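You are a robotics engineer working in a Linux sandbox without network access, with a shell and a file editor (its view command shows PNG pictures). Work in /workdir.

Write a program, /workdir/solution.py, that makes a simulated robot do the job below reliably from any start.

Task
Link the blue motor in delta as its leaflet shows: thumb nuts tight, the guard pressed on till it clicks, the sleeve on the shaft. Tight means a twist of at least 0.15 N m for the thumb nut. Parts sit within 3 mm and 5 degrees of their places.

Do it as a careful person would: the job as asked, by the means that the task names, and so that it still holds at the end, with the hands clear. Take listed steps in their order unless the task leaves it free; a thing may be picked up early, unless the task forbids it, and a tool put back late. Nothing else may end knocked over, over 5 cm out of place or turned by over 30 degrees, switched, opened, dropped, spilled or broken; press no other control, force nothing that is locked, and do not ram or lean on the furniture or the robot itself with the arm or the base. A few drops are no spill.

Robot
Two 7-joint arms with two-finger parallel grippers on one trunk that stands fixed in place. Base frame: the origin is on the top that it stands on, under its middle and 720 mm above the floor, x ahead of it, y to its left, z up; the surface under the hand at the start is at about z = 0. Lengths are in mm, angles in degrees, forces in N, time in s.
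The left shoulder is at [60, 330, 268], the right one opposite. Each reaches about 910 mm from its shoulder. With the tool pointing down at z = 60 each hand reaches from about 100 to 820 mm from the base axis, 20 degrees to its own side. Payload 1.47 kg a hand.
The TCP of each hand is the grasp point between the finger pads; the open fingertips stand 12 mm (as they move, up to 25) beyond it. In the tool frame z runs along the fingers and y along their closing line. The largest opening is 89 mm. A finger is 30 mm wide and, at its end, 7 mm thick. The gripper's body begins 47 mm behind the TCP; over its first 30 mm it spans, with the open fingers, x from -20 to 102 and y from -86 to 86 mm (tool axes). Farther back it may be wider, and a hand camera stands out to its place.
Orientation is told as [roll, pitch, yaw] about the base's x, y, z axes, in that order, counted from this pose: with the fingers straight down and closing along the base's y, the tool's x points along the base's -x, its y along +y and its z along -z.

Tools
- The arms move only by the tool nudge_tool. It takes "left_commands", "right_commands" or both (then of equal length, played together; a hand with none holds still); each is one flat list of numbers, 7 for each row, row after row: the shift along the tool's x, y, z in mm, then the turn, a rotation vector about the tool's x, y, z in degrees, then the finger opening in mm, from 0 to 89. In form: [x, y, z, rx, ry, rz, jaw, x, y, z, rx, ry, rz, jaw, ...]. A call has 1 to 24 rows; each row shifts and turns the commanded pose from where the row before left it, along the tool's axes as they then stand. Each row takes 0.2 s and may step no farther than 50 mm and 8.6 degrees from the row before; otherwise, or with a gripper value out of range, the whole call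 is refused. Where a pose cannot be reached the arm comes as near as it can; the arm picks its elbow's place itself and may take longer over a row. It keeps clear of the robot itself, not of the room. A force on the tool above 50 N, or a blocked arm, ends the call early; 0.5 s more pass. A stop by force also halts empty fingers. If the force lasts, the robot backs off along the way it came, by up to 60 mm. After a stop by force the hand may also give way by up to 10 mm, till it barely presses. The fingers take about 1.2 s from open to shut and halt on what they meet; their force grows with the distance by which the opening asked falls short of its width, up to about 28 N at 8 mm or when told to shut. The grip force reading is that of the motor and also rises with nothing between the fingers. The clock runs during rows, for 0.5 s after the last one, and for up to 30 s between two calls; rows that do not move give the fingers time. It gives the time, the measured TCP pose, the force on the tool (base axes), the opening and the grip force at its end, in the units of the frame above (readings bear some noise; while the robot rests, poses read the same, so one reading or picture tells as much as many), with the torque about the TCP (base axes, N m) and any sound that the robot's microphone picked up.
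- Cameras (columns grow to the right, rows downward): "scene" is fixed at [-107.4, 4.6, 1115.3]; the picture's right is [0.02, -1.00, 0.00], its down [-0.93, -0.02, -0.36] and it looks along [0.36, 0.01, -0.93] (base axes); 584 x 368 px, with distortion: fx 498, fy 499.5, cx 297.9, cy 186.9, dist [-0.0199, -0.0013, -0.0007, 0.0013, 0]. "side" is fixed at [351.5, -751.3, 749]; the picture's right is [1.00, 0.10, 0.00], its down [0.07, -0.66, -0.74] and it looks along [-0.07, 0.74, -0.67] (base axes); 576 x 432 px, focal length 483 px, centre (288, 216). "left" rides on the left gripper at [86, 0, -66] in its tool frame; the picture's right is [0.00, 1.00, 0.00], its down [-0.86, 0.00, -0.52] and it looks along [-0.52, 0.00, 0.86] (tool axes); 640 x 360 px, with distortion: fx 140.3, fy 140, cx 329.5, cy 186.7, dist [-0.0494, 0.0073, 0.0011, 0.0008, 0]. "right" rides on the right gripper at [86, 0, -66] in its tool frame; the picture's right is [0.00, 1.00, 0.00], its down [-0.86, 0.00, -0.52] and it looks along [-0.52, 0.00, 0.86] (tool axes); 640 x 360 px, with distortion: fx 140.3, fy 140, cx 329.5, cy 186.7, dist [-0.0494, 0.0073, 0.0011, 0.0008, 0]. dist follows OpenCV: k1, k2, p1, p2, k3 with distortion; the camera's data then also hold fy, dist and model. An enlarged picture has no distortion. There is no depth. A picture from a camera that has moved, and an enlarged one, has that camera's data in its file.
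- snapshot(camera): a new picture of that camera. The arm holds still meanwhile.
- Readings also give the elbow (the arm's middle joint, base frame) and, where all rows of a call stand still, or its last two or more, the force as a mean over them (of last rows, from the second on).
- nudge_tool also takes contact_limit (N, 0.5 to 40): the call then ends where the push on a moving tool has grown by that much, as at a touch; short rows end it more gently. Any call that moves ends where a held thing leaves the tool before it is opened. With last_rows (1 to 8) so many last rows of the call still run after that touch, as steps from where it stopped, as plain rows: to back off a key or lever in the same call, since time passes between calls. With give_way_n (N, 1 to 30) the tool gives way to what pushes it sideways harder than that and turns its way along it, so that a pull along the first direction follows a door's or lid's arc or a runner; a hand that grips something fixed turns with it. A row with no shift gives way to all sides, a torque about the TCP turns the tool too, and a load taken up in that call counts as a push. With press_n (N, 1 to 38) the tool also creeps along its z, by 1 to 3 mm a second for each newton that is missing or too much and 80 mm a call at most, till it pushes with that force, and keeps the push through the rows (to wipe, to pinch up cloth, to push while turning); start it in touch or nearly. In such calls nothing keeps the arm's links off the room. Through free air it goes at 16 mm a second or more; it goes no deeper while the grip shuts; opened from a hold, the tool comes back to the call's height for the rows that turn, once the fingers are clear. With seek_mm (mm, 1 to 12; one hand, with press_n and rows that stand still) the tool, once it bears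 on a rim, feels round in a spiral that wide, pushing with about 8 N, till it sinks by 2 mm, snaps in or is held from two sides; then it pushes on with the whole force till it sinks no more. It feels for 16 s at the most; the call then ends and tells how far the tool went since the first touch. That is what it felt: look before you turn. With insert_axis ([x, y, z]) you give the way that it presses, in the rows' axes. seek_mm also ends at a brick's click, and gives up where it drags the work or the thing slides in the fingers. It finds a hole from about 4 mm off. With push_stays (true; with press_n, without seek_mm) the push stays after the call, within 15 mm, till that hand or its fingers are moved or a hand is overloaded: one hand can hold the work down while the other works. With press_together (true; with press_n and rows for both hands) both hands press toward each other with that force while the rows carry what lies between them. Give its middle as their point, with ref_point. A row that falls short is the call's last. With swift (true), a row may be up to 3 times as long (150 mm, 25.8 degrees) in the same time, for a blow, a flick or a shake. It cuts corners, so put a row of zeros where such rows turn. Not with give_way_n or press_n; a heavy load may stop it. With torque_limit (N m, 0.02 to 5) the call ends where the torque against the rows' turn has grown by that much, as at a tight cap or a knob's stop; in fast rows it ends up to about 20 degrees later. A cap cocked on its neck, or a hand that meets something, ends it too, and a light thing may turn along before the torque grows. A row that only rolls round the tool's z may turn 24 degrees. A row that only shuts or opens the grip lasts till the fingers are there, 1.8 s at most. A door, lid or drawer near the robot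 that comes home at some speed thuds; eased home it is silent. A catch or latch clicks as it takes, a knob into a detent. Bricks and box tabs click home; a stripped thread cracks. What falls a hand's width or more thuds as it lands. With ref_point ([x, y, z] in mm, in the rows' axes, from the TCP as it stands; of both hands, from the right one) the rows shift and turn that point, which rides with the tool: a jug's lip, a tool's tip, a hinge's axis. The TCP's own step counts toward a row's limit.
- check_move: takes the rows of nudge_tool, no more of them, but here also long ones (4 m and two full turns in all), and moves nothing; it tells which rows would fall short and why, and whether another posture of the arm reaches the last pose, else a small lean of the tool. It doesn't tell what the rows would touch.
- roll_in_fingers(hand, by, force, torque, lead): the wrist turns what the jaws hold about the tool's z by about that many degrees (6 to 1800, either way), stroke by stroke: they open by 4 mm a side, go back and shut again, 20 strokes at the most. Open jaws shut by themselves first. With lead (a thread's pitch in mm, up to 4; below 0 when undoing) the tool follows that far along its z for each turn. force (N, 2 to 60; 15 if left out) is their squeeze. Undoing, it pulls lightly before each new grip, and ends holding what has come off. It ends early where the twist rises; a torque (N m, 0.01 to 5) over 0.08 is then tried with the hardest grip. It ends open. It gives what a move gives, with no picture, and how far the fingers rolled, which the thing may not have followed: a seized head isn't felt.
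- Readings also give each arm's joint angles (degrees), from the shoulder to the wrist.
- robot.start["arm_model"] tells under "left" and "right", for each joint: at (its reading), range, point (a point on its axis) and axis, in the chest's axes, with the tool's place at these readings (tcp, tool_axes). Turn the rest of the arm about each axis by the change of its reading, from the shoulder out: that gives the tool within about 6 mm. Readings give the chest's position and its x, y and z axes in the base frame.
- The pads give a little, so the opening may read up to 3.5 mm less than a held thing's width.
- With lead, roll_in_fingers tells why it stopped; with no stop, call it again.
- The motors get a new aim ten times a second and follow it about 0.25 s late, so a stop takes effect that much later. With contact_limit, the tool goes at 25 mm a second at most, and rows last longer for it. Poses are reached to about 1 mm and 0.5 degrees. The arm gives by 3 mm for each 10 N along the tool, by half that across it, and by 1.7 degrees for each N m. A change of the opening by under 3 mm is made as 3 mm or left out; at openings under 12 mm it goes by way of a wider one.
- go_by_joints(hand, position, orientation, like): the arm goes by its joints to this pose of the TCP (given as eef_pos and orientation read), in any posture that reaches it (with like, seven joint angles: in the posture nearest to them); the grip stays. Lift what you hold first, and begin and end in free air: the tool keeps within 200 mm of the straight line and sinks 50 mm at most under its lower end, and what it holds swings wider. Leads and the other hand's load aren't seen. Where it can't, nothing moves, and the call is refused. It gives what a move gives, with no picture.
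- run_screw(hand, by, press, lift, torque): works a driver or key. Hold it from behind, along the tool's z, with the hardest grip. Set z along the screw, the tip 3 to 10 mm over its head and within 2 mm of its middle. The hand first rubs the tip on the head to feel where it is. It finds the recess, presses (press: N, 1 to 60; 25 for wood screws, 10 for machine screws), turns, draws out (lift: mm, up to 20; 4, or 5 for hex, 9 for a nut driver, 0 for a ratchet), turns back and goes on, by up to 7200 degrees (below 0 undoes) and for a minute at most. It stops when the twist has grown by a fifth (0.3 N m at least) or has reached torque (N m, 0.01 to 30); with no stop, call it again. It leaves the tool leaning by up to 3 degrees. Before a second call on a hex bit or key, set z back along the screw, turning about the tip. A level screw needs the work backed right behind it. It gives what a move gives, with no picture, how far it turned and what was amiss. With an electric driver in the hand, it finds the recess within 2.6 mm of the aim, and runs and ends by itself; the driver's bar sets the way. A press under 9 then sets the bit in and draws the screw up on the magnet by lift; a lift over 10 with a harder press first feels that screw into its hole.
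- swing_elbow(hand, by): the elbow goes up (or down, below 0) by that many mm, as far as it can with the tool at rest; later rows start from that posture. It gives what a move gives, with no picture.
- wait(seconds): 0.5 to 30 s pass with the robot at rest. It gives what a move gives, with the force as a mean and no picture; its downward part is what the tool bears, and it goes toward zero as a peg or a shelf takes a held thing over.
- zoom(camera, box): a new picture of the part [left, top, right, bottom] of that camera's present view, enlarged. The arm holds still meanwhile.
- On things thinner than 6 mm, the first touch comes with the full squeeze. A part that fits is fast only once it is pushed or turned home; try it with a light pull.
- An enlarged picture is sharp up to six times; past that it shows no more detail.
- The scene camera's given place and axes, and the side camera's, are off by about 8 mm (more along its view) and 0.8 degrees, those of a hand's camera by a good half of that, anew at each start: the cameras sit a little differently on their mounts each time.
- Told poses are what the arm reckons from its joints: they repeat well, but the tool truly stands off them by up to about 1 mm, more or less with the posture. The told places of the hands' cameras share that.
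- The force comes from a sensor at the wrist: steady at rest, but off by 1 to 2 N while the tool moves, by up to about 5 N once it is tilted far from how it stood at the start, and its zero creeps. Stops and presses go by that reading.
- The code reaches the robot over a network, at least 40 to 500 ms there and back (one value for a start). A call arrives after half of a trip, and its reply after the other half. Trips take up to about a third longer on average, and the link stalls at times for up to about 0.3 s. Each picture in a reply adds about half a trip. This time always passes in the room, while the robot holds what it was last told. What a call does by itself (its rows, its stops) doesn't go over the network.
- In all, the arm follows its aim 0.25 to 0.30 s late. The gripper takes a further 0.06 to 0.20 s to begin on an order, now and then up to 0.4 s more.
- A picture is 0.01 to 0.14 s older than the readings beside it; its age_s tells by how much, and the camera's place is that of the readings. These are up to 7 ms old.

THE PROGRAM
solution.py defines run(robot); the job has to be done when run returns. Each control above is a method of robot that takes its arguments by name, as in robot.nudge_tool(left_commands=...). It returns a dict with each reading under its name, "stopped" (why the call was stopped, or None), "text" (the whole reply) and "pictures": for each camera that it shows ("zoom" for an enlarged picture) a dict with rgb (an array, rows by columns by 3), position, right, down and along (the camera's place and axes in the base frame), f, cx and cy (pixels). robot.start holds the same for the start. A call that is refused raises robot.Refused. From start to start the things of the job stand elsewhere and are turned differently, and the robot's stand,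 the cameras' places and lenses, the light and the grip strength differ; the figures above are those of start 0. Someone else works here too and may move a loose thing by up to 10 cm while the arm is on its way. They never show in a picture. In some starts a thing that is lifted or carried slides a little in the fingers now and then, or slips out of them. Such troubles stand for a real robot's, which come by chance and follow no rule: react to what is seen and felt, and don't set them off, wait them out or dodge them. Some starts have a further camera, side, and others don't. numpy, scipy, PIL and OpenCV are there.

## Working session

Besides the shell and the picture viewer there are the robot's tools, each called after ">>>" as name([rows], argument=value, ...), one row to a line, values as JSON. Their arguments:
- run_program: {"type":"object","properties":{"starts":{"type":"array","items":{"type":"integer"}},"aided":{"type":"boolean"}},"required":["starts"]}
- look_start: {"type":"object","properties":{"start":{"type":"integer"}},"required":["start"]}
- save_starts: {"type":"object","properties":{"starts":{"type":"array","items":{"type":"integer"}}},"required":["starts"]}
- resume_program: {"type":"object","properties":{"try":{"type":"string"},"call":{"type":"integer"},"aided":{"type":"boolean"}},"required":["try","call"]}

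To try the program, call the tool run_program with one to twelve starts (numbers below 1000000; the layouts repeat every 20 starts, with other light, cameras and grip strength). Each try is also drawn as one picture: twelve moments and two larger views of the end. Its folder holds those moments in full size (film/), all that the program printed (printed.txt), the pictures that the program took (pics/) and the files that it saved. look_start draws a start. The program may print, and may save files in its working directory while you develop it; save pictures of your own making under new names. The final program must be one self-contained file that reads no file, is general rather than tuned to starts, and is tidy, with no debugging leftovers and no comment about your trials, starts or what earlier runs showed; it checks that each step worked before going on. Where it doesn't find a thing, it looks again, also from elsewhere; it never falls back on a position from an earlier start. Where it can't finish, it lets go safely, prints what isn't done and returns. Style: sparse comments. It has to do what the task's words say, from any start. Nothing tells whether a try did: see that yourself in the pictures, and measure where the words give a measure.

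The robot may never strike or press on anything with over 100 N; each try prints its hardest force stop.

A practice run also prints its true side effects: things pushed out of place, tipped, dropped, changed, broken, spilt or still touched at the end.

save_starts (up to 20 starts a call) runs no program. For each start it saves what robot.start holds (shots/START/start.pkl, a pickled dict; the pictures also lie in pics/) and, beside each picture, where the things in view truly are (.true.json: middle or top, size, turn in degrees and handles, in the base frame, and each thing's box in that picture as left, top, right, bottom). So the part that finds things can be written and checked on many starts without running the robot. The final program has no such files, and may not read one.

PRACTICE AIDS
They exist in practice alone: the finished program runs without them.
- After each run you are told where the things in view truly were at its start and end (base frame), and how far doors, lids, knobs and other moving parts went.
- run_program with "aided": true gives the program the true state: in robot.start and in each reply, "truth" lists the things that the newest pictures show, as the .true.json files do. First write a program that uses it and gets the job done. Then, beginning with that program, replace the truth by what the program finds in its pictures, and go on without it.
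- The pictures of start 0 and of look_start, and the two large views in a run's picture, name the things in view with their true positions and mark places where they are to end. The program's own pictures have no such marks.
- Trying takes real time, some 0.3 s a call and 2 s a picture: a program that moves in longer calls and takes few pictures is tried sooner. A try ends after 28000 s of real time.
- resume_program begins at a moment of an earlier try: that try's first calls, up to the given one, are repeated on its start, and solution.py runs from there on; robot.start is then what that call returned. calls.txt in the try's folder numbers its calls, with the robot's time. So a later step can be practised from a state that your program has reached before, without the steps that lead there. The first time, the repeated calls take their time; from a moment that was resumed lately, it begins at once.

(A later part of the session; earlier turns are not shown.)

```bash
cd /workdir && cat src/d_arm.py src/e_room.py
```

```text
# ---------------------------------------------------------------- arms

MOUNT = frame((86, 0, -66.7), np.c_[Y, [-0.856, 0, -0.517], [-0.517, 0, 0.856]])
DOWN = np.diag([-1, 1, -1])
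WRIST = (0, 0, -247)
GIVE = np.array([0.15, 0.15, 0.3])
TRAVEL_Z = 280
HEIGHTS = (0, 130, 180, 230, TRAVEL_Z)
TUCKED = (-29, 0, 132, 0, 77)
# How strongly each joint is drawn to zero, so that the elbow stays up and the wrist straight.
NEAT = np.array([0, 0, 0.003, 0, 0.001, 0, 0])


def stages(first, last, step):
    """Postures from the first to the last, about that many degrees apart."""
    return np.linspace(first, last, int(max(abs(last - first) / (1, 1, 1, 1, 1, 1, 4)) / step) + 2)


class Chain:
    """An arm's joints, to foresee its postures."""

    def __init__(self, model, chest):
        self.home, self.points = np.array(model['at']), apply(chest, model['point'])
        self.axes = np.array(model['axis']) @ chest[:3, :3].T
        self.tool = chest @ frame(model['tcp'], np.transpose(model['tool_axes']))
        self.low, self.high = np.transpose(model['range']) + np.outer((1, -1), (9, 9, 9, 3, 9, 9, 9))

    def place(self, joints):
        """The tool's pose, and a point and the axis of each joint."""
        moved, points, axes = np.eye(4), [], []
        for point, axis, degrees in zip(self.points, self.axes, joints - self.home):
            points.append(apply(moved, point))
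            axes.append(moved[:3, :3] @ axis)
            moved = moved @ frame(point) @ turn(axis, degrees) @ frame(-point)
        return moved @ self.tool, np.array(points), np.array(axes)

    def solve(self, pose, joints, neat=0 * NEAT, limited=True):
        """Joint angles near these that reach the pose, or None."""
        for _ in range(50):
            tool, points, axes = self.place(joints)
            miss = np.r_[(pose - tool)[:3, 3], 5 * rotvec(pose @ inv(tool))]
            slopes = np.c_[np.radians(np.cross(axes, tool[:3, 3] - points)), 5 * axes]
            beyond = (joints - np.clip(joints, self.low, self.high)) * limited
            stiff = 0.002 + 0.02 * norm(miss) + neat + 2 * (beyond != 0)
            step = np.linalg.solve(slopes @ slopes.T + np.diag(stiff),
                                   slopes @ miss - neat * joints - 2 * beyond)
            joints = joints + step / max(1, np.abs(step).max() / 25)
            if np.abs(step).max() < 0.3:
                break
        return joints if norm(miss) < 4 and np.abs(beyond).max() < 2.5 else None

    def follow(self, joints, start, goal):
        """The joint angles after a straight move without a turn, or None."""
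        for t in np.linspace(0, 1, int(gap(start, goal) / 50) + 2)[1:]:
            if joints is not None:
                joints = self.solve(frame(t * (goal - start)[:3, 3]) @ start, joints)
        return joints

    def postures(self, pose):
        """Ways to reach the pose with the elbow up, the neatest first."""
        found, out = [], heading(apply(pose, WRIST) - self.points[0])
        base, roll = self.axes[0, 2] * np.array([out, wrap(out - bearing(pose))])
        for aside, bend in itertools.product((25, -25), (50, -40)):
            joints = self.solve(pose, np.array([base, 0, aside, 130, 0, bend, roll]), limited=False)
            if joints is not None:
                joints[::2] = wrap(joints[::2])
                joints = self.solve(pose, joints, NEAT)
            if joints is not None and all(np.abs(joints - other).max() > 20 for other in found):
                found.append(joints)
        return sorted(found, key=lambda joints: NEAT @ joints ** 2)


class Arm:
    """One arm; `pose` is where its tool reads to be, `aim` where it is commanded."""

    def __init__(self, robot, name):
        self.robot, self.name = robot, name
        self.side = 1 if name == 'left' else -1
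        self.shoulder = np.array([60, 330 * self.side, 268.0])
        self.chain = Chain(robot.start['arm_model'][name], frame(
            robot.start['chest position'], np.transpose(robot.start['chest axes'])))
        self.mount, self.white = MOUNT, np.ones(3, np.float32)
        self.lens = View(robot.start['pictures'][name])
        self.read(robot.start)
        self.aim, self.jaw, self.rest = self.pose, self.opening, self.force
        self.adrift = self.touching = self.parked = False
        self.grasp = None

    def read(self, reply):
        def reading(key):
            return np.array(reply[f'{self.name}_{key}'], float)
        axes = Rotation.from_euler('xyz', reading('orientation'), degrees=True).as_matrix()
        self.pose = frame(reading('eef_pos'), axes @ DOWN)
        self.force, self.twist = reading('force'), reading('ft_torque')[2]
        self.opening, self.joints = float(reading('opening')), reading('joint angles')
        self.wound = self.side * self.joints[6]
        self.stopped, self.heard = reply.get('stopped'), str(reply.get('heard') or '')
        self.reply = reply

    def commands(self, rows):
        return {f'{self.name}_commands': [float(value) for row in rows for value in row]}

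    def rows(self, way, step=48, degrees=8.4):
        rows, pose = [], self.aim
        for goal in way:
            change = inv(pose) @ goal
            count = int(max(norm(change[:3, 3]) / step, norm(rotvec(change)) / degrees) + 0.999)
            stride, spin = (goal - pose)[:3, 3] / max(count, 1), rotvec(change) / max(count, 1)
            for _ in range(count):
                rows.append([*(pose[:3, :3].T @ stride), *spin, self.jaw])
                pose = frame(stride) @ pose @ turn(spin)
        return rows or [[0] * 6 + [self.jaw]]

    def play(self, rows, **options):
        """Runs rows and keeps track of the commanded pose; false if they were cut short."""
        for first in range(0, len(rows), 24):
            chunk = rows[first:first + 24]
            self.read(self.robot.nudge_tool(**self.commands(chunk), **options))
            for row in chunk:
                self.aim = self.aim @ frame(row[:3]) @ turn(row[3:6])
            miss = inv(self.aim) @ self.pose
            load = self.pose[:3, :3].T @ (self.force - self.rest)
            short = 0
            if self.stopped or 'press_n' in options:
                self.aim, self.adrift = self.pose @ frame(-GIVE * load), True
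            elif norm(load) < 4 or not self.touching:
                short = norm(miss[:3, 3]) - 6 * self.adrift
                gain = 1 if self.adrift or short > 3 else 0.3
                self.aim = self.aim @ frame(gain * miss[:3, 3]) @ turn(rotvec(miss), gain)
                self.adrift = False
            if self.stopped or short > 6:
                return False
            if not self.touching:
                self.rest = self.force
        return True

    def move(self, *way, step=48, **options):
        return self.play(self.rows(way, step), **options)

    def touch(self, goal, limit=6, step=3):
        """Goes slowly and stops at a touch; true if it got there."""
        self.touching = True
        return self.move(goal, step=step, contact_limit=limit)

    def press(self, way, force, seconds=1, rock=0.0, pivot=0 * Z, **options):
        """Pushes that way, rocking to and fro by so many degrees about the pivot meanwhile."""
        self.touching = True
        axis = [float(value) for value in self.pose[:3, :3].T @ way]
        turns = np.diff(rock * np.sin(np.linspace(0, 2 * np.pi, 5 * seconds + 1)))
        self.play([[*(pivot - apply(turn(Y, by), pivot)), 0, by, 0, self.jaw] for by in turns],
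                  press_n=force, insert_axis=axis, **options)

    def ease(self):
        """Takes the push off without moving what is touched."""
        if gap(self.aim, self.pose) > 1.2:
            self.move(self.pose, step=4)

    def pulls_free(self, goal):
        """Draws the held part back with a light pull; false if it is fast."""
        self.ease()
        return self.touch(goal, 9, 4) or self.opening < 9

    def leave(self, *way):
        done = self.move(*way, step=20)
        self.touching, self.rest = False, self.force
        return done

    def grip(self, jaw):
        self.jaw = jaw
        return self.play([[0] * 6 + [jaw]])

    def roll(self, degrees, rate=24, sink=0.0, **options):
        count = max(1, int(abs(degrees) / rate + 0.99))
        return self.play([[0, 0, sink / count, 0, 0, degrees / count, self.jaw]] * count, **options)

    def go_by_joints(self, postures, goal, step=75):
        """Goes through the postures, the last being that of the goal; splits a refused leg."""
        stops = [joints for first, last in zip(postures, postures[1:])
                 for joints in stages(first, last, step)[1:]]
        for joints in stops:
            pose = goal if joints is stops[-1] else self.chain.place(joints)[0]
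            orientation = Rotation.from_matrix(pose[:3, :3] @ DOWN).as_euler('xyz', degrees=True)
            try:
                self.read(self.robot.go_by_joints(
                    hand=self.name, position=pose[:3, 3].tolist(),
                    orientation=orientation.tolist(), like=joints.tolist()))
            except self.robot.Refused:
                if step < 10 or not self.go_by_joints([self.joints, joints], pose, step / 3):
                    return False
            self.aim, self.adrift, self.rest = self.pose, True, self.force
            if self.stopped:
                return False
        return True

    def stretch(self, pose):
        return norm(apply(pose, WRIST) - self.shoulder)

    def holds(self, width):
        return width - 5 < self.opening < width + 4

    def objection(self, way):
        """What the robot finds amiss with a straight way through these poses, if anything."""
        try:
            reply = self.robot.check_move(**self.commands(self.rows(way, 1000, 170)))
        except self.robot.Refused as refusal:
            return str(refusal)
        return str(reply.get(f'{self.name} hand would fall short') or '')

    def reaches(self, way):
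        return not self.objection(way)

    def winding(self, pose):
        """The camera's bearing from the way out of the shoulder; the wrist ends near 180."""
        return wrap(bearing(pose) - heading(pose[:3, 3] - self.shoulder))

    def comfort(self, pose):
        """A rough cost of going to that pose, infinite where it is out of reach."""
        stretch = self.stretch(pose)
        if not 176 < stretch < 730:
            return np.inf
        away = norm(rotvec(inv(self.pose) @ pose)) + gap(self.pose, pose) / 4
        beyond = max(0, -self.side * pose[1, 3] - 40)
        other = norm((apply(pose, WRIST) - self.shoulder * (1, -1, 1))[:2])
        return (max(0, 270 - stretch) + max(0, stretch - 600) + beyond) / 150 + stretch / 3000 \
            + (max(0, 220 - stretch) + max(0, 280 - other)) / 20 \
            + (self.winding(pose) / 170) ** 4 + 0.25 * away / (away + 40) + 0.2 * self.parked

    def routes(self, posture, goal):
        """Ways to the goal's posture, lowest first: two poses to lift to, and postures between."""
        for height in HEIGHTS:
            start, end = (shift(z=max(0, height - pose[2, 3])) @ pose for pose in (self.aim, goal))
            first = self.chain.follow(self.joints, self.aim, start)
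            last = self.chain.follow(posture, goal, end)
            if first is not None and last is not None:
                yield start, end, [first, last]
                if height == TRAVEL_Z:
                    base, *_, roll = (first + last) / 2
                    yield start, end, [first, np.array([base, *TUCKED, roll]), last]

    def zoom(self, point, span):
        """A picture of about that many mm from top to bottom round the point."""
        local = apply(inv(self.pose @ self.mount), point)
        size = np.array(self.lens.rgb.shape[1::-1])
        half = size / np.clip(size[1] * norm(local) / self.lens.focal[1] / span, 1.5, 6) / 2
        centre = np.clip(self.lens.pixels(local), half, size - half)
        box = [int(round(edge)) for edge in (*(centre - half), *(centre + half))]
        reply = self.robot.zoom(camera=self.name, box=box)
        return View(reply['pictures']['zoom'], self, self.pose)


# ---------------------------------------------------------------- room for the hand

MOTOR = [Solid(apply(turn(X, -90), lathe([(20, -100), (50, -91), (66, -74), (69, -60), (69, 100),
                                          (55, 112), (20, 116)], y=79, sides=16))),
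         Solid(block((-48, -65, -60), (48, 65, -4))),
         Solid(block((-69, -62, BOARD), (69, 62, BOARD + 16))),
         SHAFT[0].moved(SHAFT_TIP)]
GROUND = [Solid(block((-125, -380, TABLE - 20), (135, 360, BOARD))),
          Solid(block((-900, -1200, TABLE - 300), (900, 1200, TABLE)))]
WALL = [Solid(block((350, -1200, TABLE), (450, 1200, 900)))]
BASES = [Solid(lathe([(64, 0), (64, 16), (46, 150), (46, 220)], 60, y, 12)) for y in (-330, 330)]
MAST = [Solid(lathe([(46, 0), (46, 87)], sides=12)), Solid(block((-130, -25, 87), (72, 25, 107))),
        Solid(lathe([(22, 107)], -3, sides=8) + lathe([(22, 700)], -145, sides=8))]
STAND = [Solid(np.r_[SHEET, SHEET * (1.45, 1, 0)] * (1, 1.03, 1))]
ANY_STAND = [Solid(STAND[0].points * (1, 4, 1))]


def lattice(*axes):
    return np.array(list(itertools.product(*axes)), float)


@functools.lru_cache
def finger_points(opening):
    half, tip = opening / 2, fingertip(opening)
    points = np.r_[lattice((-13, -6.5, 0, 6.5, 13), (half, half + 7), [tip]),
                   lattice((-15, 15), (half, half + 7), tip - np.array([2, 9, 16, 26])),
                   lattice((-9, 0, 9), [half + 14], tip - np.array([9, 20]))]
    return np.r_[points, points * (1, -1, 1)]


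@functools.lru_cache
def hand_points(opening):
    """Points on the finger links, the gripper's body, its boxes and the wrist."""
    half, tip, knuckle = opening / 2, fingertip(opening), 54 + 0.36 * opening
    parts = [lattice((-15, 15), [half + 7], [tip - 38]), lattice((-13, 13), [half + 18], [tip - 45]),
             lattice((-9, 9), [half + 32], [tip - 60]), lattice((-7, 7), [knuckle], (-43, -50)),
             lattice((-55, -40), (0, 16), (-82, -100, -120))]
    parts += [lattice([x], (0, 12), [z]) for x, z in
              ((75, -77), (95, -66), (103, -76), (111, -87), (91, -99), (60, -102))]
    for z in (-48, -65, -82, -100, -125, -150):
        back, front, side = (np.interp(z, (-150, -48), ends)
                             for ends in ((-36, -20), (37, 30), (47, 53)))
        parts.append([(x, y, z) for x, y in ((back, 0), (back, 18), (back, 36), (-15, side),
                                             (0, side), (15, side), (front - 5, 42), (front, 30),
                                             (front, 15), (front, 0))])
    points = np.concatenate(parts)
    wrist = lathe([(52, -165), (44, -200), (44, -250), (40, -295)], sides=12)
    return np.unique(np.r_[points, points * (1, -1, 1), wrist], axis=0)


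def sweep(points, poses, step=20):
    """The points at every stage of a way through the poses."""
    stages = [poses[0]]
    for start, goal in zip(poses, poses[1:]):
        spin = rotvec(inv(start) @ goal)
        for t in np.linspace(0, 1, int(max(gap(start, goal) / step, norm(spin) / 12)) + 2)[1:]:
            stages.append(frame(t * (goal - start)[:3, 3]) @ start @ turn(spin, t))
    return np.array([apply(stage, points) for stage in stages])


class Room:
    """What the hand has to keep clear of, from (solids, pose, margin) triples."""

    def __init__(self, obstacles):
        self.planes, bounds = [], []
        for solids, pose, margin in obstacles:
            for solid in solids:
                if solid.planes is not None:
                    self.planes.append(solid.planes @ inv(pose) - (0, 0, 0, margin))
                    points = apply(pose, solid.points)
                    bounds.append((points.min(0) - margin, points.max(0) + margin))
        self.low, self.high = np.array(bounds).transpose(1, 0, 2)

    def clearance(self, points, most=20.0):
        flat = points.reshape(-1, 3)
        room, low, high = np.full(len(flat), float(most)), self.low - most, self.high + most
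        for k in np.flatnonzero(((low < flat.max(0)) & (high > flat.min(0))).all(1)):
            near, planes = ((flat > low[k]) & (flat < high[k])).all(1), self.planes[k]
            room[near] = np.minimum(room[near], (flat[near] @ planes[:, :3].T + planes[:, 3]).max(1))
        return room.reshape(points.shape[:-1])

    def crowding(self, points, least=4):
        """The cost of how near each set of hand points comes to things."""
        room = self.clearance(points).min(-1)
        return np.where(room < least, np.inf, np.maximum(0, 16 - room) ** 2 / 100)

    def strain(self, arm, tool):
        """The cost of the arm's posture, infinite if its forearm would be in the way."""
        wrist, z = apply(tool, WRIST), tool[:3, 2]
        back = (arm.shoulder - wrist) * (1, 1, 0)
        joint = wrist + 76 * unit(back - z * (back @ z) + 1e-3 * Z)
        forearm = joint + np.outer((0, 0.2, 0.4), arm.shoulder + 250 * Z - joint)
        outside = norm((forearm - arm.shoulder)[:, :2], axis=1) > 160
        return np.inf if any(outside & (self.clearance(forearm, 70) < 60)) else arm.comfort(tool)

    def passage(self, way, opening, least=4):
        """The cost of taking the hand along that way."""
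        if self.clearance(sweep(finger_points(opening), way, 8), 3).min() < 0.3:
            return np.inf
        return self.crowding(sweep(hand_points(opening), way), least).max()


# ---------------------------------------------------------------- ways to hold a part

class Hold:
    """Two faces to close on: their normal, their distance, and points midway between them."""

    def __init__(self, axis, width, patch, depth, price=0.0, seats=True, avoid=()):
        self.axis, self.width, self.patch, self.depth = axis, width, patch, depth
        self.price, self.seats, self.avoid = price, seats, avoid
        self.opening = round(width + 10)


def across(yaw):
    return apply(turn(Z, yaw), Y)


def round_holds(width, low, high, depth):
    patch = lattice([0], [0], np.linspace(low, high, 9))
    return [Hold(across(yaw), width, patch, depth) for yaw in range(0, 180, 15)]


FACE = lattice(np.linspace(-6, 6, 5), [0], np.linspace(4, 9.5, 4))
DISC = np.array(lathe([(5, 0)], sides=8))
HOLDS = {
    'link': [Hold(Y, 14.8, FACE, 4.2)]
    + [Hold(across(yaw), width, apply(turn(Z, yaw), FACE), 3.7, price, False, LINK[1:2])
       for yaw, width, price in ((90, 16, 0), (20, 18.5, 1), (45, 20.5, 1), (70, 19, 1),
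                                 (-20, 18.5, 1), (-45, 20.5, 1), (-70, 19, 1))]
    + [Hold(X, 56, lattice([0], np.linspace(-6, 6, 9), [0.85]), 5, 1, False)],
    'nut': round_holds(20.5, 12, 22, 6)
    + [Hold(apply(turn(X, yaw), Z), width, DISC + 11.5 * Z, 6, price, False)
       for yaw, width, price in ((0, 23, 0.3), (-15, 25.5, 1.5), (15, 25.5, 1.5),
                                 (-75, 22.5, 2), (75, 22.5, 2))],
    'sleeve': round_holds(21.8, 16, 30, 5)
    + [Hold(Z, 32.7, DISC + 16.3 * Z, 6, 0.3, False)],
    'guard': round_holds(25.7, 47, 56, 10.5)}
# The angles from upright at which a part may be let go: the work left then, and the longest drop.
RELEASES = {'link': {0: (1, 5), 20: (1.4, 4), 40: (1.9, 3), 90: (4, 2)},
            'nut': {0: (1, 2), 90: (3.5, 8), 180: (7, 1)},
            'sleeve': {90: (1, 2), 0: (3, 1), 180: (3, 1)},
            'guard': {0: (1, 2)}}
STEEPEST = {'link': 42, 'nut': 47, 'sleeve': 32, 'guard': 12}
ROCK = 5
SYMMETRY = {'link': 180, 'nut': 30, 'sleeve': 15, 'guard': 180}


class Part:
    def __init__(self, kind, pose):
        self.kind, self.model = kind, MODELS[kind]
        self.failures, self.missed = 0, []
        self.put(pose)

    def put(self, pose):
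        if self.kind in ('nut', 'sleeve'):
            pose = pose @ turn(Z, heading(pose[2, :2]))
        self.pose, self.centre = pose, middle(self.kind, pose)
        self.tilt = angle(pose[:3, 2], Z)


class Grasp:
    """A tool pose round a part; `held` is the part's pose in the tool once the jaws are shut."""

    def __init__(self, arm, part, hold, tool):
        self.arm, self.part, self.kind, self.hold, self.tool = arm, part, part.kind, hold, tool
        self.hover, self.found = None, inv(tool) @ part.pose
        axis, centre = self.found[:3, :3] @ hold.axis, apply(self.found, hold.patch.mean(0))
        self.held = frame(centre * (1, 0, 1)) @ swing(axis, Y * np.sign(axis[1])) \
            @ frame(-centre) @ self.found


def hand_axes(part, hold):
    """Ways to turn the tool to the hold, each as (cost, axes before the lean, lean)."""
    true = part.pose[:3, :3] @ hold.axis
    if abs(true[2]) > (0.6 if part.kind == 'link' or part.tilt < 45 else 0.3):
        return
    for skew in (0, -5, 5, -10, 10, -15, 15, -20, 20) if part.kind != 'guard' else (0,):
        y = apply(turn(unit(np.cross(true, Z)), skew), true)
        z = unit(y * y[2] - Z)
        axes = np.c_[np.cross(y, z), y, z]
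        square = heading(-part.pose[:3, 2] @ axes[:, ::-2])
        leans = [0, -6, 6, -12, 12, -18, 18, -24, 24, -35, 35, -45, 45, -52, 52, -58, 58]
        for lean, way in itertools.product(leans + [square] * bool(2 < abs(square) < 55), (1, -1)):
            cost = hold.price + abs(skew) / 20 + (skew / 12) ** 2 + abs(y[2]) + abs(lean) / 45
            yield cost, axes * (way, way, 1), lean * way


def place_pads(part, hold, axes, room):
    """The tool pose with these axes that covers the hold best, and its cost."""
    tip, centre = fingertip(hold.width), apply(part.pose, hold.patch.mean(0))
    hand = hand_points(hold.opening) @ axes.T
    if room.clearance(centre - (tip - hold.depth) * axes[:, 2] + hand, 0).min() < -9:
        return None, np.inf
    offsets = lattice((0, -4, 4, -8, 8, -12, 12), [0], tip - hold.depth + np.arange(-1.5, 4, 1.5))
    origins = (centre - offsets @ axes.T)[:, None]
    patch = (apply(part.pose, hold.patch) - origins) @ axes
    cover = np.clip(np.minimum(14.5 - np.abs(patch[..., 0]), tip - patch[..., 2]) / 2.5, 0, 1).mean(1)
    pads = origins + np.r_[finger_points(hold.opening), finger_points(hold.width + 2)] @ axes.T
    spare = room.clearance(pads, 3).min(1)
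    for solid in hold.avoid:
        spare = np.minimum(spare, solid.distance(apply(inv(part.pose), pads)).min(1) + 0.3)
    costs = 3 * (1 - cover) + 0.25 * np.maximum(0, 2.4 - spare) + 0.02 * np.abs(offsets[:, 0]) \
        + 0.05 * np.abs(offsets[:, 2] - tip + hold.depth)
    costs[(spare < 0.9) | (cover < 0.45)] = np.inf
    left = costs < np.inf
    if left.any():
        costs[left] += room.crowding(origins[left] + hand)
    return frame(origins[costs.argmin(), 0], axes), costs.min()


def releases(grasp):
    """Ways to let the part go on a floor at z = 0, cheapest first, as (cost, tool pose)."""
    down = pointing_down((0, 0, 0), 0)
    axes = (down @ grasp.held)[:3, :3]
    aside = Y if grasp.kind == 'link' else unit((axes[2] + 0.2 * axes[0]) * (1, 1, 0) + 1e-6 * X)
    found = []
    for tilt, (left, drop) in RELEASES[grasp.kind].items():
        for signed in np.radians(sorted({tilt, wrap(-tilt)})):
            tool = swing(axes @ (Z * np.cos(signed) + aside * np.sin(signed)), Z) @ down
            tool = shift(z=-apply(tool @ grasp.held, corners(grasp.kind))[:, 2].min()) @ tool
            lift = max(0, 1 - apply(tool, finger_points(grasp.hold.opening))[:, 2].min())
            body = apply(tool, hand_points(grasp.hold.opening))[:, 2].min() + lift
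            if tool[2, 2] < -0.48 and lift <= drop and body > 8:
                found.append((left + 0.15 * lift + 0.3 * (1 + tool[2, 2]), shift(z=lift) @ tool))
    return sorted(found, key=lambda way: way[0])


def seatings(grasp, seat, room, reserve=0):
    """Tool poses that bring the held part to its seat, cheapest first, as (cost, tool pose)."""
    found = []
    if not grasp.hold.seats or grasp.kind == 'sleeve' and grasp.arm.side > 0:
        return found
    for yaw in range(0, 360, SYMMETRY[grasp.kind]):
        tool = seat @ turn(Z, yaw) @ inv(grasp.held)
        lean = angle(tool[:3, 2], -Z)
        if lean < STEEPEST[grasp.kind] - reserve:
            way = [tool, frame(30 * seat[:3, 2]) @ tool]
            if grasp.kind == 'sleeve':
                way[:0] = [seat @ turn(Y, by) @ inv(seat) @ tool for by in (ROCK, -ROCK)]
            cost = room.strain(grasp.arm, tool) + lean / 90 + 3 * abs(tool[2, 1]) \
                + room.passage(way, round(grasp.hold.width + 6), 3 + reserve) / 2
            found += [(cost, tool)] * bool(cost < np.inf)
    return sorted(found, key=lambda way: way[0])


def pusher(point, way, lean):
    """The tool pose at which the shut fingertips push that way on the point."""
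    return pointing_down(point, heading(-way)) @ turn(Y, -lean) @ shift(14, 0, -24)


def grasps(arms, parts, seat, room_for):
    """All workable grasps of these parts, cheapest first; each is worked out only in its turn."""
    queue, count = [], itertools.count()

    def later(cost, step, *arguments):
        if cost < np.inf:
            heapq.heappush(queue, (cost, next(count), step, arguments))

    def turn_hand(cost, part):
        room = room_for(part)
        for hold in HOLDS[part.kind]:
            for extra, axes, lean in hand_axes(part, hold):
                later(cost + extra, set_pads, part, hold, axes, lean, room)

    def set_pads(cost, part, hold, axes, lean, room):
        tool, extra = place_pads(part, hold, axes @ turn(Y, lean)[:3, :3], room)
        if extra < np.inf:
            extra += 3 * sum(norm(rotvec(inv(tool) @ other)) < 11 for other in part.missed)
            for arm in arms:
                later(cost + extra + room.strain(arm, tool), foresee,
                      Grasp(arm, part, hold, tool), room)

    def foresee(cost, grasp, room):
        for back in (unit(Z - grasp.tool[:3, 2]), -grasp.tool[:3, 2], Z):
            grasp.hover = frame(60 * back) @ grasp.tool
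            extra = room.passage([grasp.tool, grasp.hover, shift(z=100) @ grasp.hover],
                                 grasp.hold.opening) / 2
            if extra < np.inf:
                ways = seatings(grasp, seat, room, 5) + [(way[0] + 2,) for way in releases(grasp)]
                return later(cost + extra + min((way[0] for way in ways), default=np.inf),
                             None, grasp)

    for rank, part in enumerate(parts):
        later(0.5 * rank + 2 * part.failures, turn_hand, part)
    while queue:
        cost, _, step, arguments = heapq.heappop(queue)
        if step:
            step(cost, *arguments)
        else:
            yield cost, arguments[0]
```

```bash
cd /workdir && cat src/f_bench.py
```

```text
# ---------------------------------------------------------------- moving and looking

class Unfinished(Exception):
    pass


# Looks at the plate that calibrate a hand's camera: bearing, pitch, roll and distance.
CALIBRATION = ((110, 0, 0, 120), (50, 25, 0, 90), (0, -20, 0, 85), (-50, 0, 20, 85),
               (-110, 0, 0, 70))
# Places to look down from, in the motor's frame; the first six cover the board.
LOOKOUTS = [(0, 320), (0, -320), (-135, 90), (135, 90), (-135, -130), (135, -130)] \
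    + list(itertools.product((-200, 40, 250), (-540, -330, 330, 540))) + [(-250, 60)]

# The merit at which a fitted shape counts as a part, at first and when none is left.
SURE, LIKELY = 0.6, 0.47


class Bench:
    """What is known of the things on the bench, and the arms' moves and looks among them."""

    def __init__(self, robot):
        self.robot = robot
        self.arms = [Arm(robot, 'left'), Arm(robot, 'right')]
        self.parts, self.assembly, self.overviews = [], list(PLATE), []
        self.wanted, self.least_merit = set(MODELS), SURE
        self.set_motor((300, 0, PLATE_Z))

    def set_motor(self, position):
        self.motor = frame(position)
        self.leaflet = (ANY_STAND, self.motor @ shift(172, 0, TABLE), 4)

    def fixtures(self):
        return [(BASES, np.eye(4), 22), (MAST, np.eye(4), 3), (MOTOR + WALL, self.motor, 0),
                self.leaflet]

    def loose(self, but=None):
        return [(part.model, part.pose, 1) for part in self.parts if part is not but]

    def room(self, but=None):
        cradle = 5.4 if but and but.kind == 'sleeve' else 0
        return Room(self.fixtures() + self.loose(but)
                    + [(self.assembly, self.motor, 0), (GROUND, self.motor, cradle)])

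    def go(self, arm, goal, then=()):
        """Takes the tool there by the lowest clear way; false if it did not arrive."""
        for other in self.arms:
            if other is not arm and not other.parked:
                self.park(other)
        return self.travel(arm, goal, then)

    def travel(self, arm, goal, then=()):
        """Goes there in a posture from which the poses that follow can be reached as well."""
        near = gap(arm.aim, goal) < 12 and norm(rotvec(inv(arm.aim) @ goal)) < 10
        if near and arm.reaches([goal, *then]):
            return arm.move(goal)
        lowest = [*then, goal][0]
        if 'no clear posture' in arm.objection([lowest]):
            return False
        room, opening = self.room(), round(max(arm.opening, arm.jaw))
        points = np.r_[hand_points(opening), finger_points(opening)]
        if arm.grasp:
            points = np.r_[points, apply(arm.grasp.held, corners(arm.grasp.kind))]
        for posture in arm.chain.postures(lowest)[:2]:
            for start, end, postures in arm.routes(arm.chain.follow(posture, lowest, goal), goal):
                way = [arm.chain.place(joints)[0] for first, last in zip(postures, postures[1:])
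                       for joints in stages(first, last, 4)]
                spare = room.clearance(np.array([apply(pose, points) for pose in way]), 40).min(1)
                needed = 25 if start[2, 3] < TRAVEL_Z - 1 else min(25, spare[0] - 3, spare[-1] - 3)
                if spare.min() < needed or not arm.reaches([start]):
                    continue
                arm.parked = False
                arrived = arm.move(start) and arm.go_by_joints(postures, end)
                if arm.stopped:
                    return False
                if arrived and arm.reaches([goal, *then]):
                    return self.come_down(arm, goal, room, points)
                break
        return False

    def come_down(self, arm, goal, room, points):
        """Lowers the tool to the goal, feeling its way where something is near."""
        way = [shift(z=rise) @ goal for rise in np.linspace(gap(arm.aim, goal), 0, 25)]
        near = room.clearance(np.array([apply(pose, points) for pose in way])).min(1) < 16
        if not near.any():
            return arm.move(goal)
        above = way[max(0, near.argmax() - 1)]
        if not arm.move(above):
            return False
        if arm.move(goal, contact_limit=8):
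            return True
        arm.leave(above)
        return False

    def park(self, arm):
        rest = pointing_down((150, 600 * arm.side, TRAVEL_Z + 10), 20 * arm.side)
        if not self.travel(arm, rest):
            self.travel(arm, pointing_down((330, 330 * arm.side, TRAVEL_Z), 0))
            self.travel(arm, rest)
        arm.parked = True

    def nearest_arms(self, point):
        return sorted(self.arms, key=lambda arm: abs(norm((point - arm.shoulder)[:2]) - 380))

    def get_ready(self):
        """Finds the motor, calibrates both cameras on its plate and surveys the board."""
        place = find_plate([View(picture) for picture in self.robot.start['pictures'].values()])
        for arm in self.arms:
            arm.move(frame((*arm.aim[:2, 3], TRAVEL_Z + 10), arm.aim[:3, :3]))
        for arm, lookout in zip(self.arms, LOOKOUTS):
            for attempt in range(4):
                if place is not None and self.calibrate(arm, place):
                    break
                place = self.seek_motor(attempt)
            else:
                raise Unfinished('the motor was not found')
            place = self.motor[:3, 3]
            self.look_from(lookout, [arm])

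    def seek_motor(self, attempt):
        arm = self.arms[attempt % 2]
        self.set_motor((350, 0, PLATE_Z))
        self.go(arm, pointing_down((250, (100 + 60 * attempt) * arm.side, 300), 90 * arm.side))
        views = [View(self.robot.snapshot(camera=arm.name)['pictures'][arm.name])]
        self.park(arm)
        return find_plate(views + [View(self.robot.snapshot(camera='scene')['pictures']['scene'])])

    def calibrate(self, arm, place):
        if not self.overviews:
            self.set_motor(place)
        views, out = [], heading(place - arm.shoulder)
        for yaw, pitch, roll, distance in CALIBRATION[::arm.side]:
            if self.go(arm, pointing_down(place, out - yaw) @ turn(Y, pitch) @ turn(X, roll)
                       @ shift(-25, 0, -distance)):
                views.append(arm.zoom(place, 1.1 * (distance + 90)))
        plate, sightings = frame(place), []
        for radius in (30, 8):
            found = [(view, *track(PLATE, plate, view, radius)) for view in views]
            sightings = [(view, pose) for view, pose, share in found if share > 0.6]
            if len(sightings) < 2:
                return False
            arm.mount, plate = adjust_mount(sightings)
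        if len(sightings) < 3:
            return False
        self.motor = plate
        face = apply(plate, [lattice((-8, 0, 8), range(-50, 51, 5), [0])])
        cream = np.median([view.sample(view.project(face)) for view, _ in sightings], (0, 1, 2))
        tint = arm.white * cream / (1, 0.9, 0.76)
        arm.white = np.float32(tint / tint.mean())
        return True

    def find_leaflet(self):
        scene = [(MOTOR, self.motor)]
        poses = [fit(LEAFLET, self.motor @ shift(172, y, TABLE), self.overviews,
                     (4, 30, 0, 0, 0, 1), (20, 14, 10, 6, 4, 2, 2), scene=scene)
                 for y in range(-200, 201, 25)]
        scores = [np.mean([relief(LEAFLET, pose, view, scene) for view in self.overviews])
                  for pose in poses]
        if max(scores) > 0.5:
            self.leaflet = (STAND, poses[np.argmax(scores)], 2)

    def look_from(self, lookout, arms=None):
        point = apply(self.motor, (*lookout, BOARD + 10))
        x, y = np.clip(point[0], 170, self.motor[0, 3] + 170), np.clip(point[1], -640, 640)
        for arm in arms or self.nearest_arms(point):
            arm.jaw = 89
            tool = pointing_down((x, y - 86 * arm.side, TRAVEL_Z + 5), 90 * arm.side)
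            tool[0, 3] += 130 * (norm((tool[:3, 3] - arm.shoulder)[:2]) < 200)
            if self.go(arm, tool):
                centre = point - 60 * arm.side * Y
                view = arm.zoom(centre, 440)
                if len(self.overviews) < 2:
                    self.overviews.append(view)
                    self.find_leaflet()
                self.notice(view, centre, 300)
                return

    def search(self, wanted, lookouts):
        """Looks from place to place till the wanted numbers of parts are known."""
        for lookout in [*lookouts, None]:
            if all(sum(part.kind == kind and part.failures < 4 for part in self.parts) >= count
                   for kind, count in wanted.items()):
                return True
            if lookout is not None:
                self.look_from(lookout)
        return False

    def notice(self, view, centre, radius):
        """Takes a closer look at each unexplained spot of the view and notes what it is."""
        fixed, looks = [(solids, pose) for solids, pose, _ in self.fixtures()], 0
        for name, point in spots(view, centre, radius):
            under = view.at_height(view.project(point), point[2] - 12)
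            known = [(solids, pose) for solids, pose, _ in self.loose()]
            known.append(([solid for solid in self.assembly[len(PLATE):]
                           if name != 'dark' or solid.tone == 'black'], self.motor))
            kinds = [kind for kind in SPOTS[name][-1] if kind in self.wanted]
            if not kinds or looks > 20 or self.shaded(point) \
                    or blocked(point[None], view, fixed)[0] or blocked(under[None], view, known)[0]:
                continue
            close, looks = view.arm.zoom(point, 150), looks + 1
            found = [(kind, *self.examine(kind, close, point)) for kind in kinds]
            kind, pose, worth = max(found, key=lambda entry: entry[2])
            part = Part(kind, pose)
            if worth > self.least_merit and not self.shaded(part.centre) \
                    and all(norm(part.centre - other.centre) > 14 for other in self.parts):
                self.parts.append(part)

    def shaded(self, point):
        """Whether the point lies under the motor, where shadows look like nuts."""
        x, y, z = apply(inv(self.motor), point)
        return abs(x) < 72 and -105 < y < 122 and z < -30

    def floors(self, point):
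        """The heights on which a part near that point may lie."""
        local = apply(inv(self.motor), point)
        edge = min(local[0] + 125, 135 - local[0], local[1] + 380, 360 - local[1])
        if local[2] > -30:
            heights = [0, 11]
        else:
            heights = [BOARD] * bool(edge > -30) + [TABLE] * bool(edge < 30)
        return self.motor[2, 3] + np.array(heights)

    def examine(self, kind, view, point, guess=None):
        """The pose and merit of such a part near that point."""
        scene, floors = [(MOTOR, self.motor), (self.assembly, self.motor)], self.floors(point)
        found = [identify(kind, view, view.project(point), floor, scene) for floor in floors]
        if guess is not None:
            pose, share = track(MODELS[kind], guess, view, 10, scene=scene)
            found.append((pose, max(merit(kind, pose, view, scene), share - 0.15) - 0.05))
        if point[2] < 100:
            found = [self.set_down(kind, *pair, view, floors) for pair in found]
        return max(found, key=lambda pair: pair[1])

    def set_down(self, kind, pose, worth, view, floors):
        """Slides a pose along the line of sight onto a floor; one that can't be loses merit."""
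        level = resting(kind, pose, 0)
        if norm(rotvec(inv(level) @ pose)) < 5:
            pose = frame(middle(kind, pose) - middle(kind, level)) @ level
        gaps = floors - apply(pose, corners(kind))[:, 2].min()
        rise, ray = gaps[np.abs(gaps).argmin()], middle(kind, pose) - view.pose[:3, 3]
        if abs(rise) < 4.7:
            pose = frame(ray * rise / ray[2]) @ pose
        points = apply(inv(self.motor) @ pose, corners(kind))
        if points[:, 2].min() > BOARD - 4:
            error = GROUND[0].distance(np.array([*points.mean(0)[:2], TABLE]))
        else:
            error = -GROUND[0].distance(points).min()
        return pose, worth - np.clip((error - 3) / 40, 0, 0.1)

    def recheck(self, arm, part):
        """Measures the part from close by; if it has gone, looks round and returns false."""
        heart = apply(part.pose, part.model[0].points.mean(0))
        view = arm.zoom(part.centre, 210 if part.kind == 'guard' else 90)
        pose, worth = self.examine(part.kind, view, heart, part.pose)
        if worth > self.least_merit:
            part.put(pose)
            return True
        self.look_again(part)
        return False

    def look_again(self, part):
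        """Forgets the part and looks round where it was."""
        self.parts.remove(part)
        if part.centre[2] > 100:
            self.look_over_plate(self.nearest_arms(part.centre))
        else:
            self.look_from(apply(inv(self.motor), part.centre)[:2])
        for other in self.parts:
            if norm(other.centre - part.centre) < 14:
                other.failures, other.missed = part.failures + 1, part.missed

    def sight_motor(self, arm):
        """Measures the plate anew, which has some play; false if it does not show."""
        scene = [(arm.grasp.part.model, arm.pose @ arm.grasp.held)] if arm.grasp else []
        view = arm.zoom(self.motor[:3, 3], 165)
        for radius in (5, 25):
            pose, share = track(self.assembly, self.motor, view, radius, (9, 9, 2, 0, 0, 4),
                                scene=scene)
            if share > 0.55:
                self.motor = pose
                return True
        return False

    def look_at_plate(self, arms):
        for arm in arms:
            place = apply(self.motor, (0, 0, 95))
            for yaw in (0, 60, -60):
                tool = pointing_down(place, heading(place - arm.shoulder) + yaw) @ shift(-30)
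                if self.go(arm, tool) and self.sight_motor(arm):
                    return arm
        raise Unfinished('the terminal plate does not show')

    def look_over_plate(self, arms):
        if 'guard' in self.wanted:
            arm = self.look_at_plate(arms)
            top = apply(self.motor, (0, 0, 12))
            self.notice(arm.zoom(top, 200), top, 75)

    def sight_held(self, arm):
        """Measures how the part lies in the fingers; false if they no longer hold it."""
        grasp = arm.grasp
        if arm.opening < 9:
            return False
        view = arm.zoom(middle(grasp.kind, arm.pose @ grasp.held),
                        210 if grasp.kind == 'guard' else 75)
        model, axes = grasp.part.model, arm.pose[:3, :3]
        grip = apply(grasp.held, grasp.hold.patch.mean(0))
        leeway = (1.5, 0.3, 2, 1, 6, 8 if grasp.kind == 'guard' or not grasp.hold.seats else 1)
        guesses = [grasp.held] + [frame(grip) @ turn(Y, pitch) @ frame(-grip) @ grasp.held
                                  for pitch in (-12, 12, -28, 28)] + [grasp.found]
        best, held = 0.5, grasp.held
        for guess in guesses:
            pose, share = track(model, arm.pose @ guess, view, 9, leeway, axes)
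            if share > best:
                best, held = share + 0.03, inv(arm.pose) @ pose
            if best > 0.83:
                break
        # The fingers hide a sleeve's sides, so only a clear slip counts.
        if grasp.kind != 'sleeve' or gap(held, grasp.held) > 3.2 \
                or angle(held[:3, 2], grasp.held[:3, 2]) > 7:
            grasp.held = held
        return True
```

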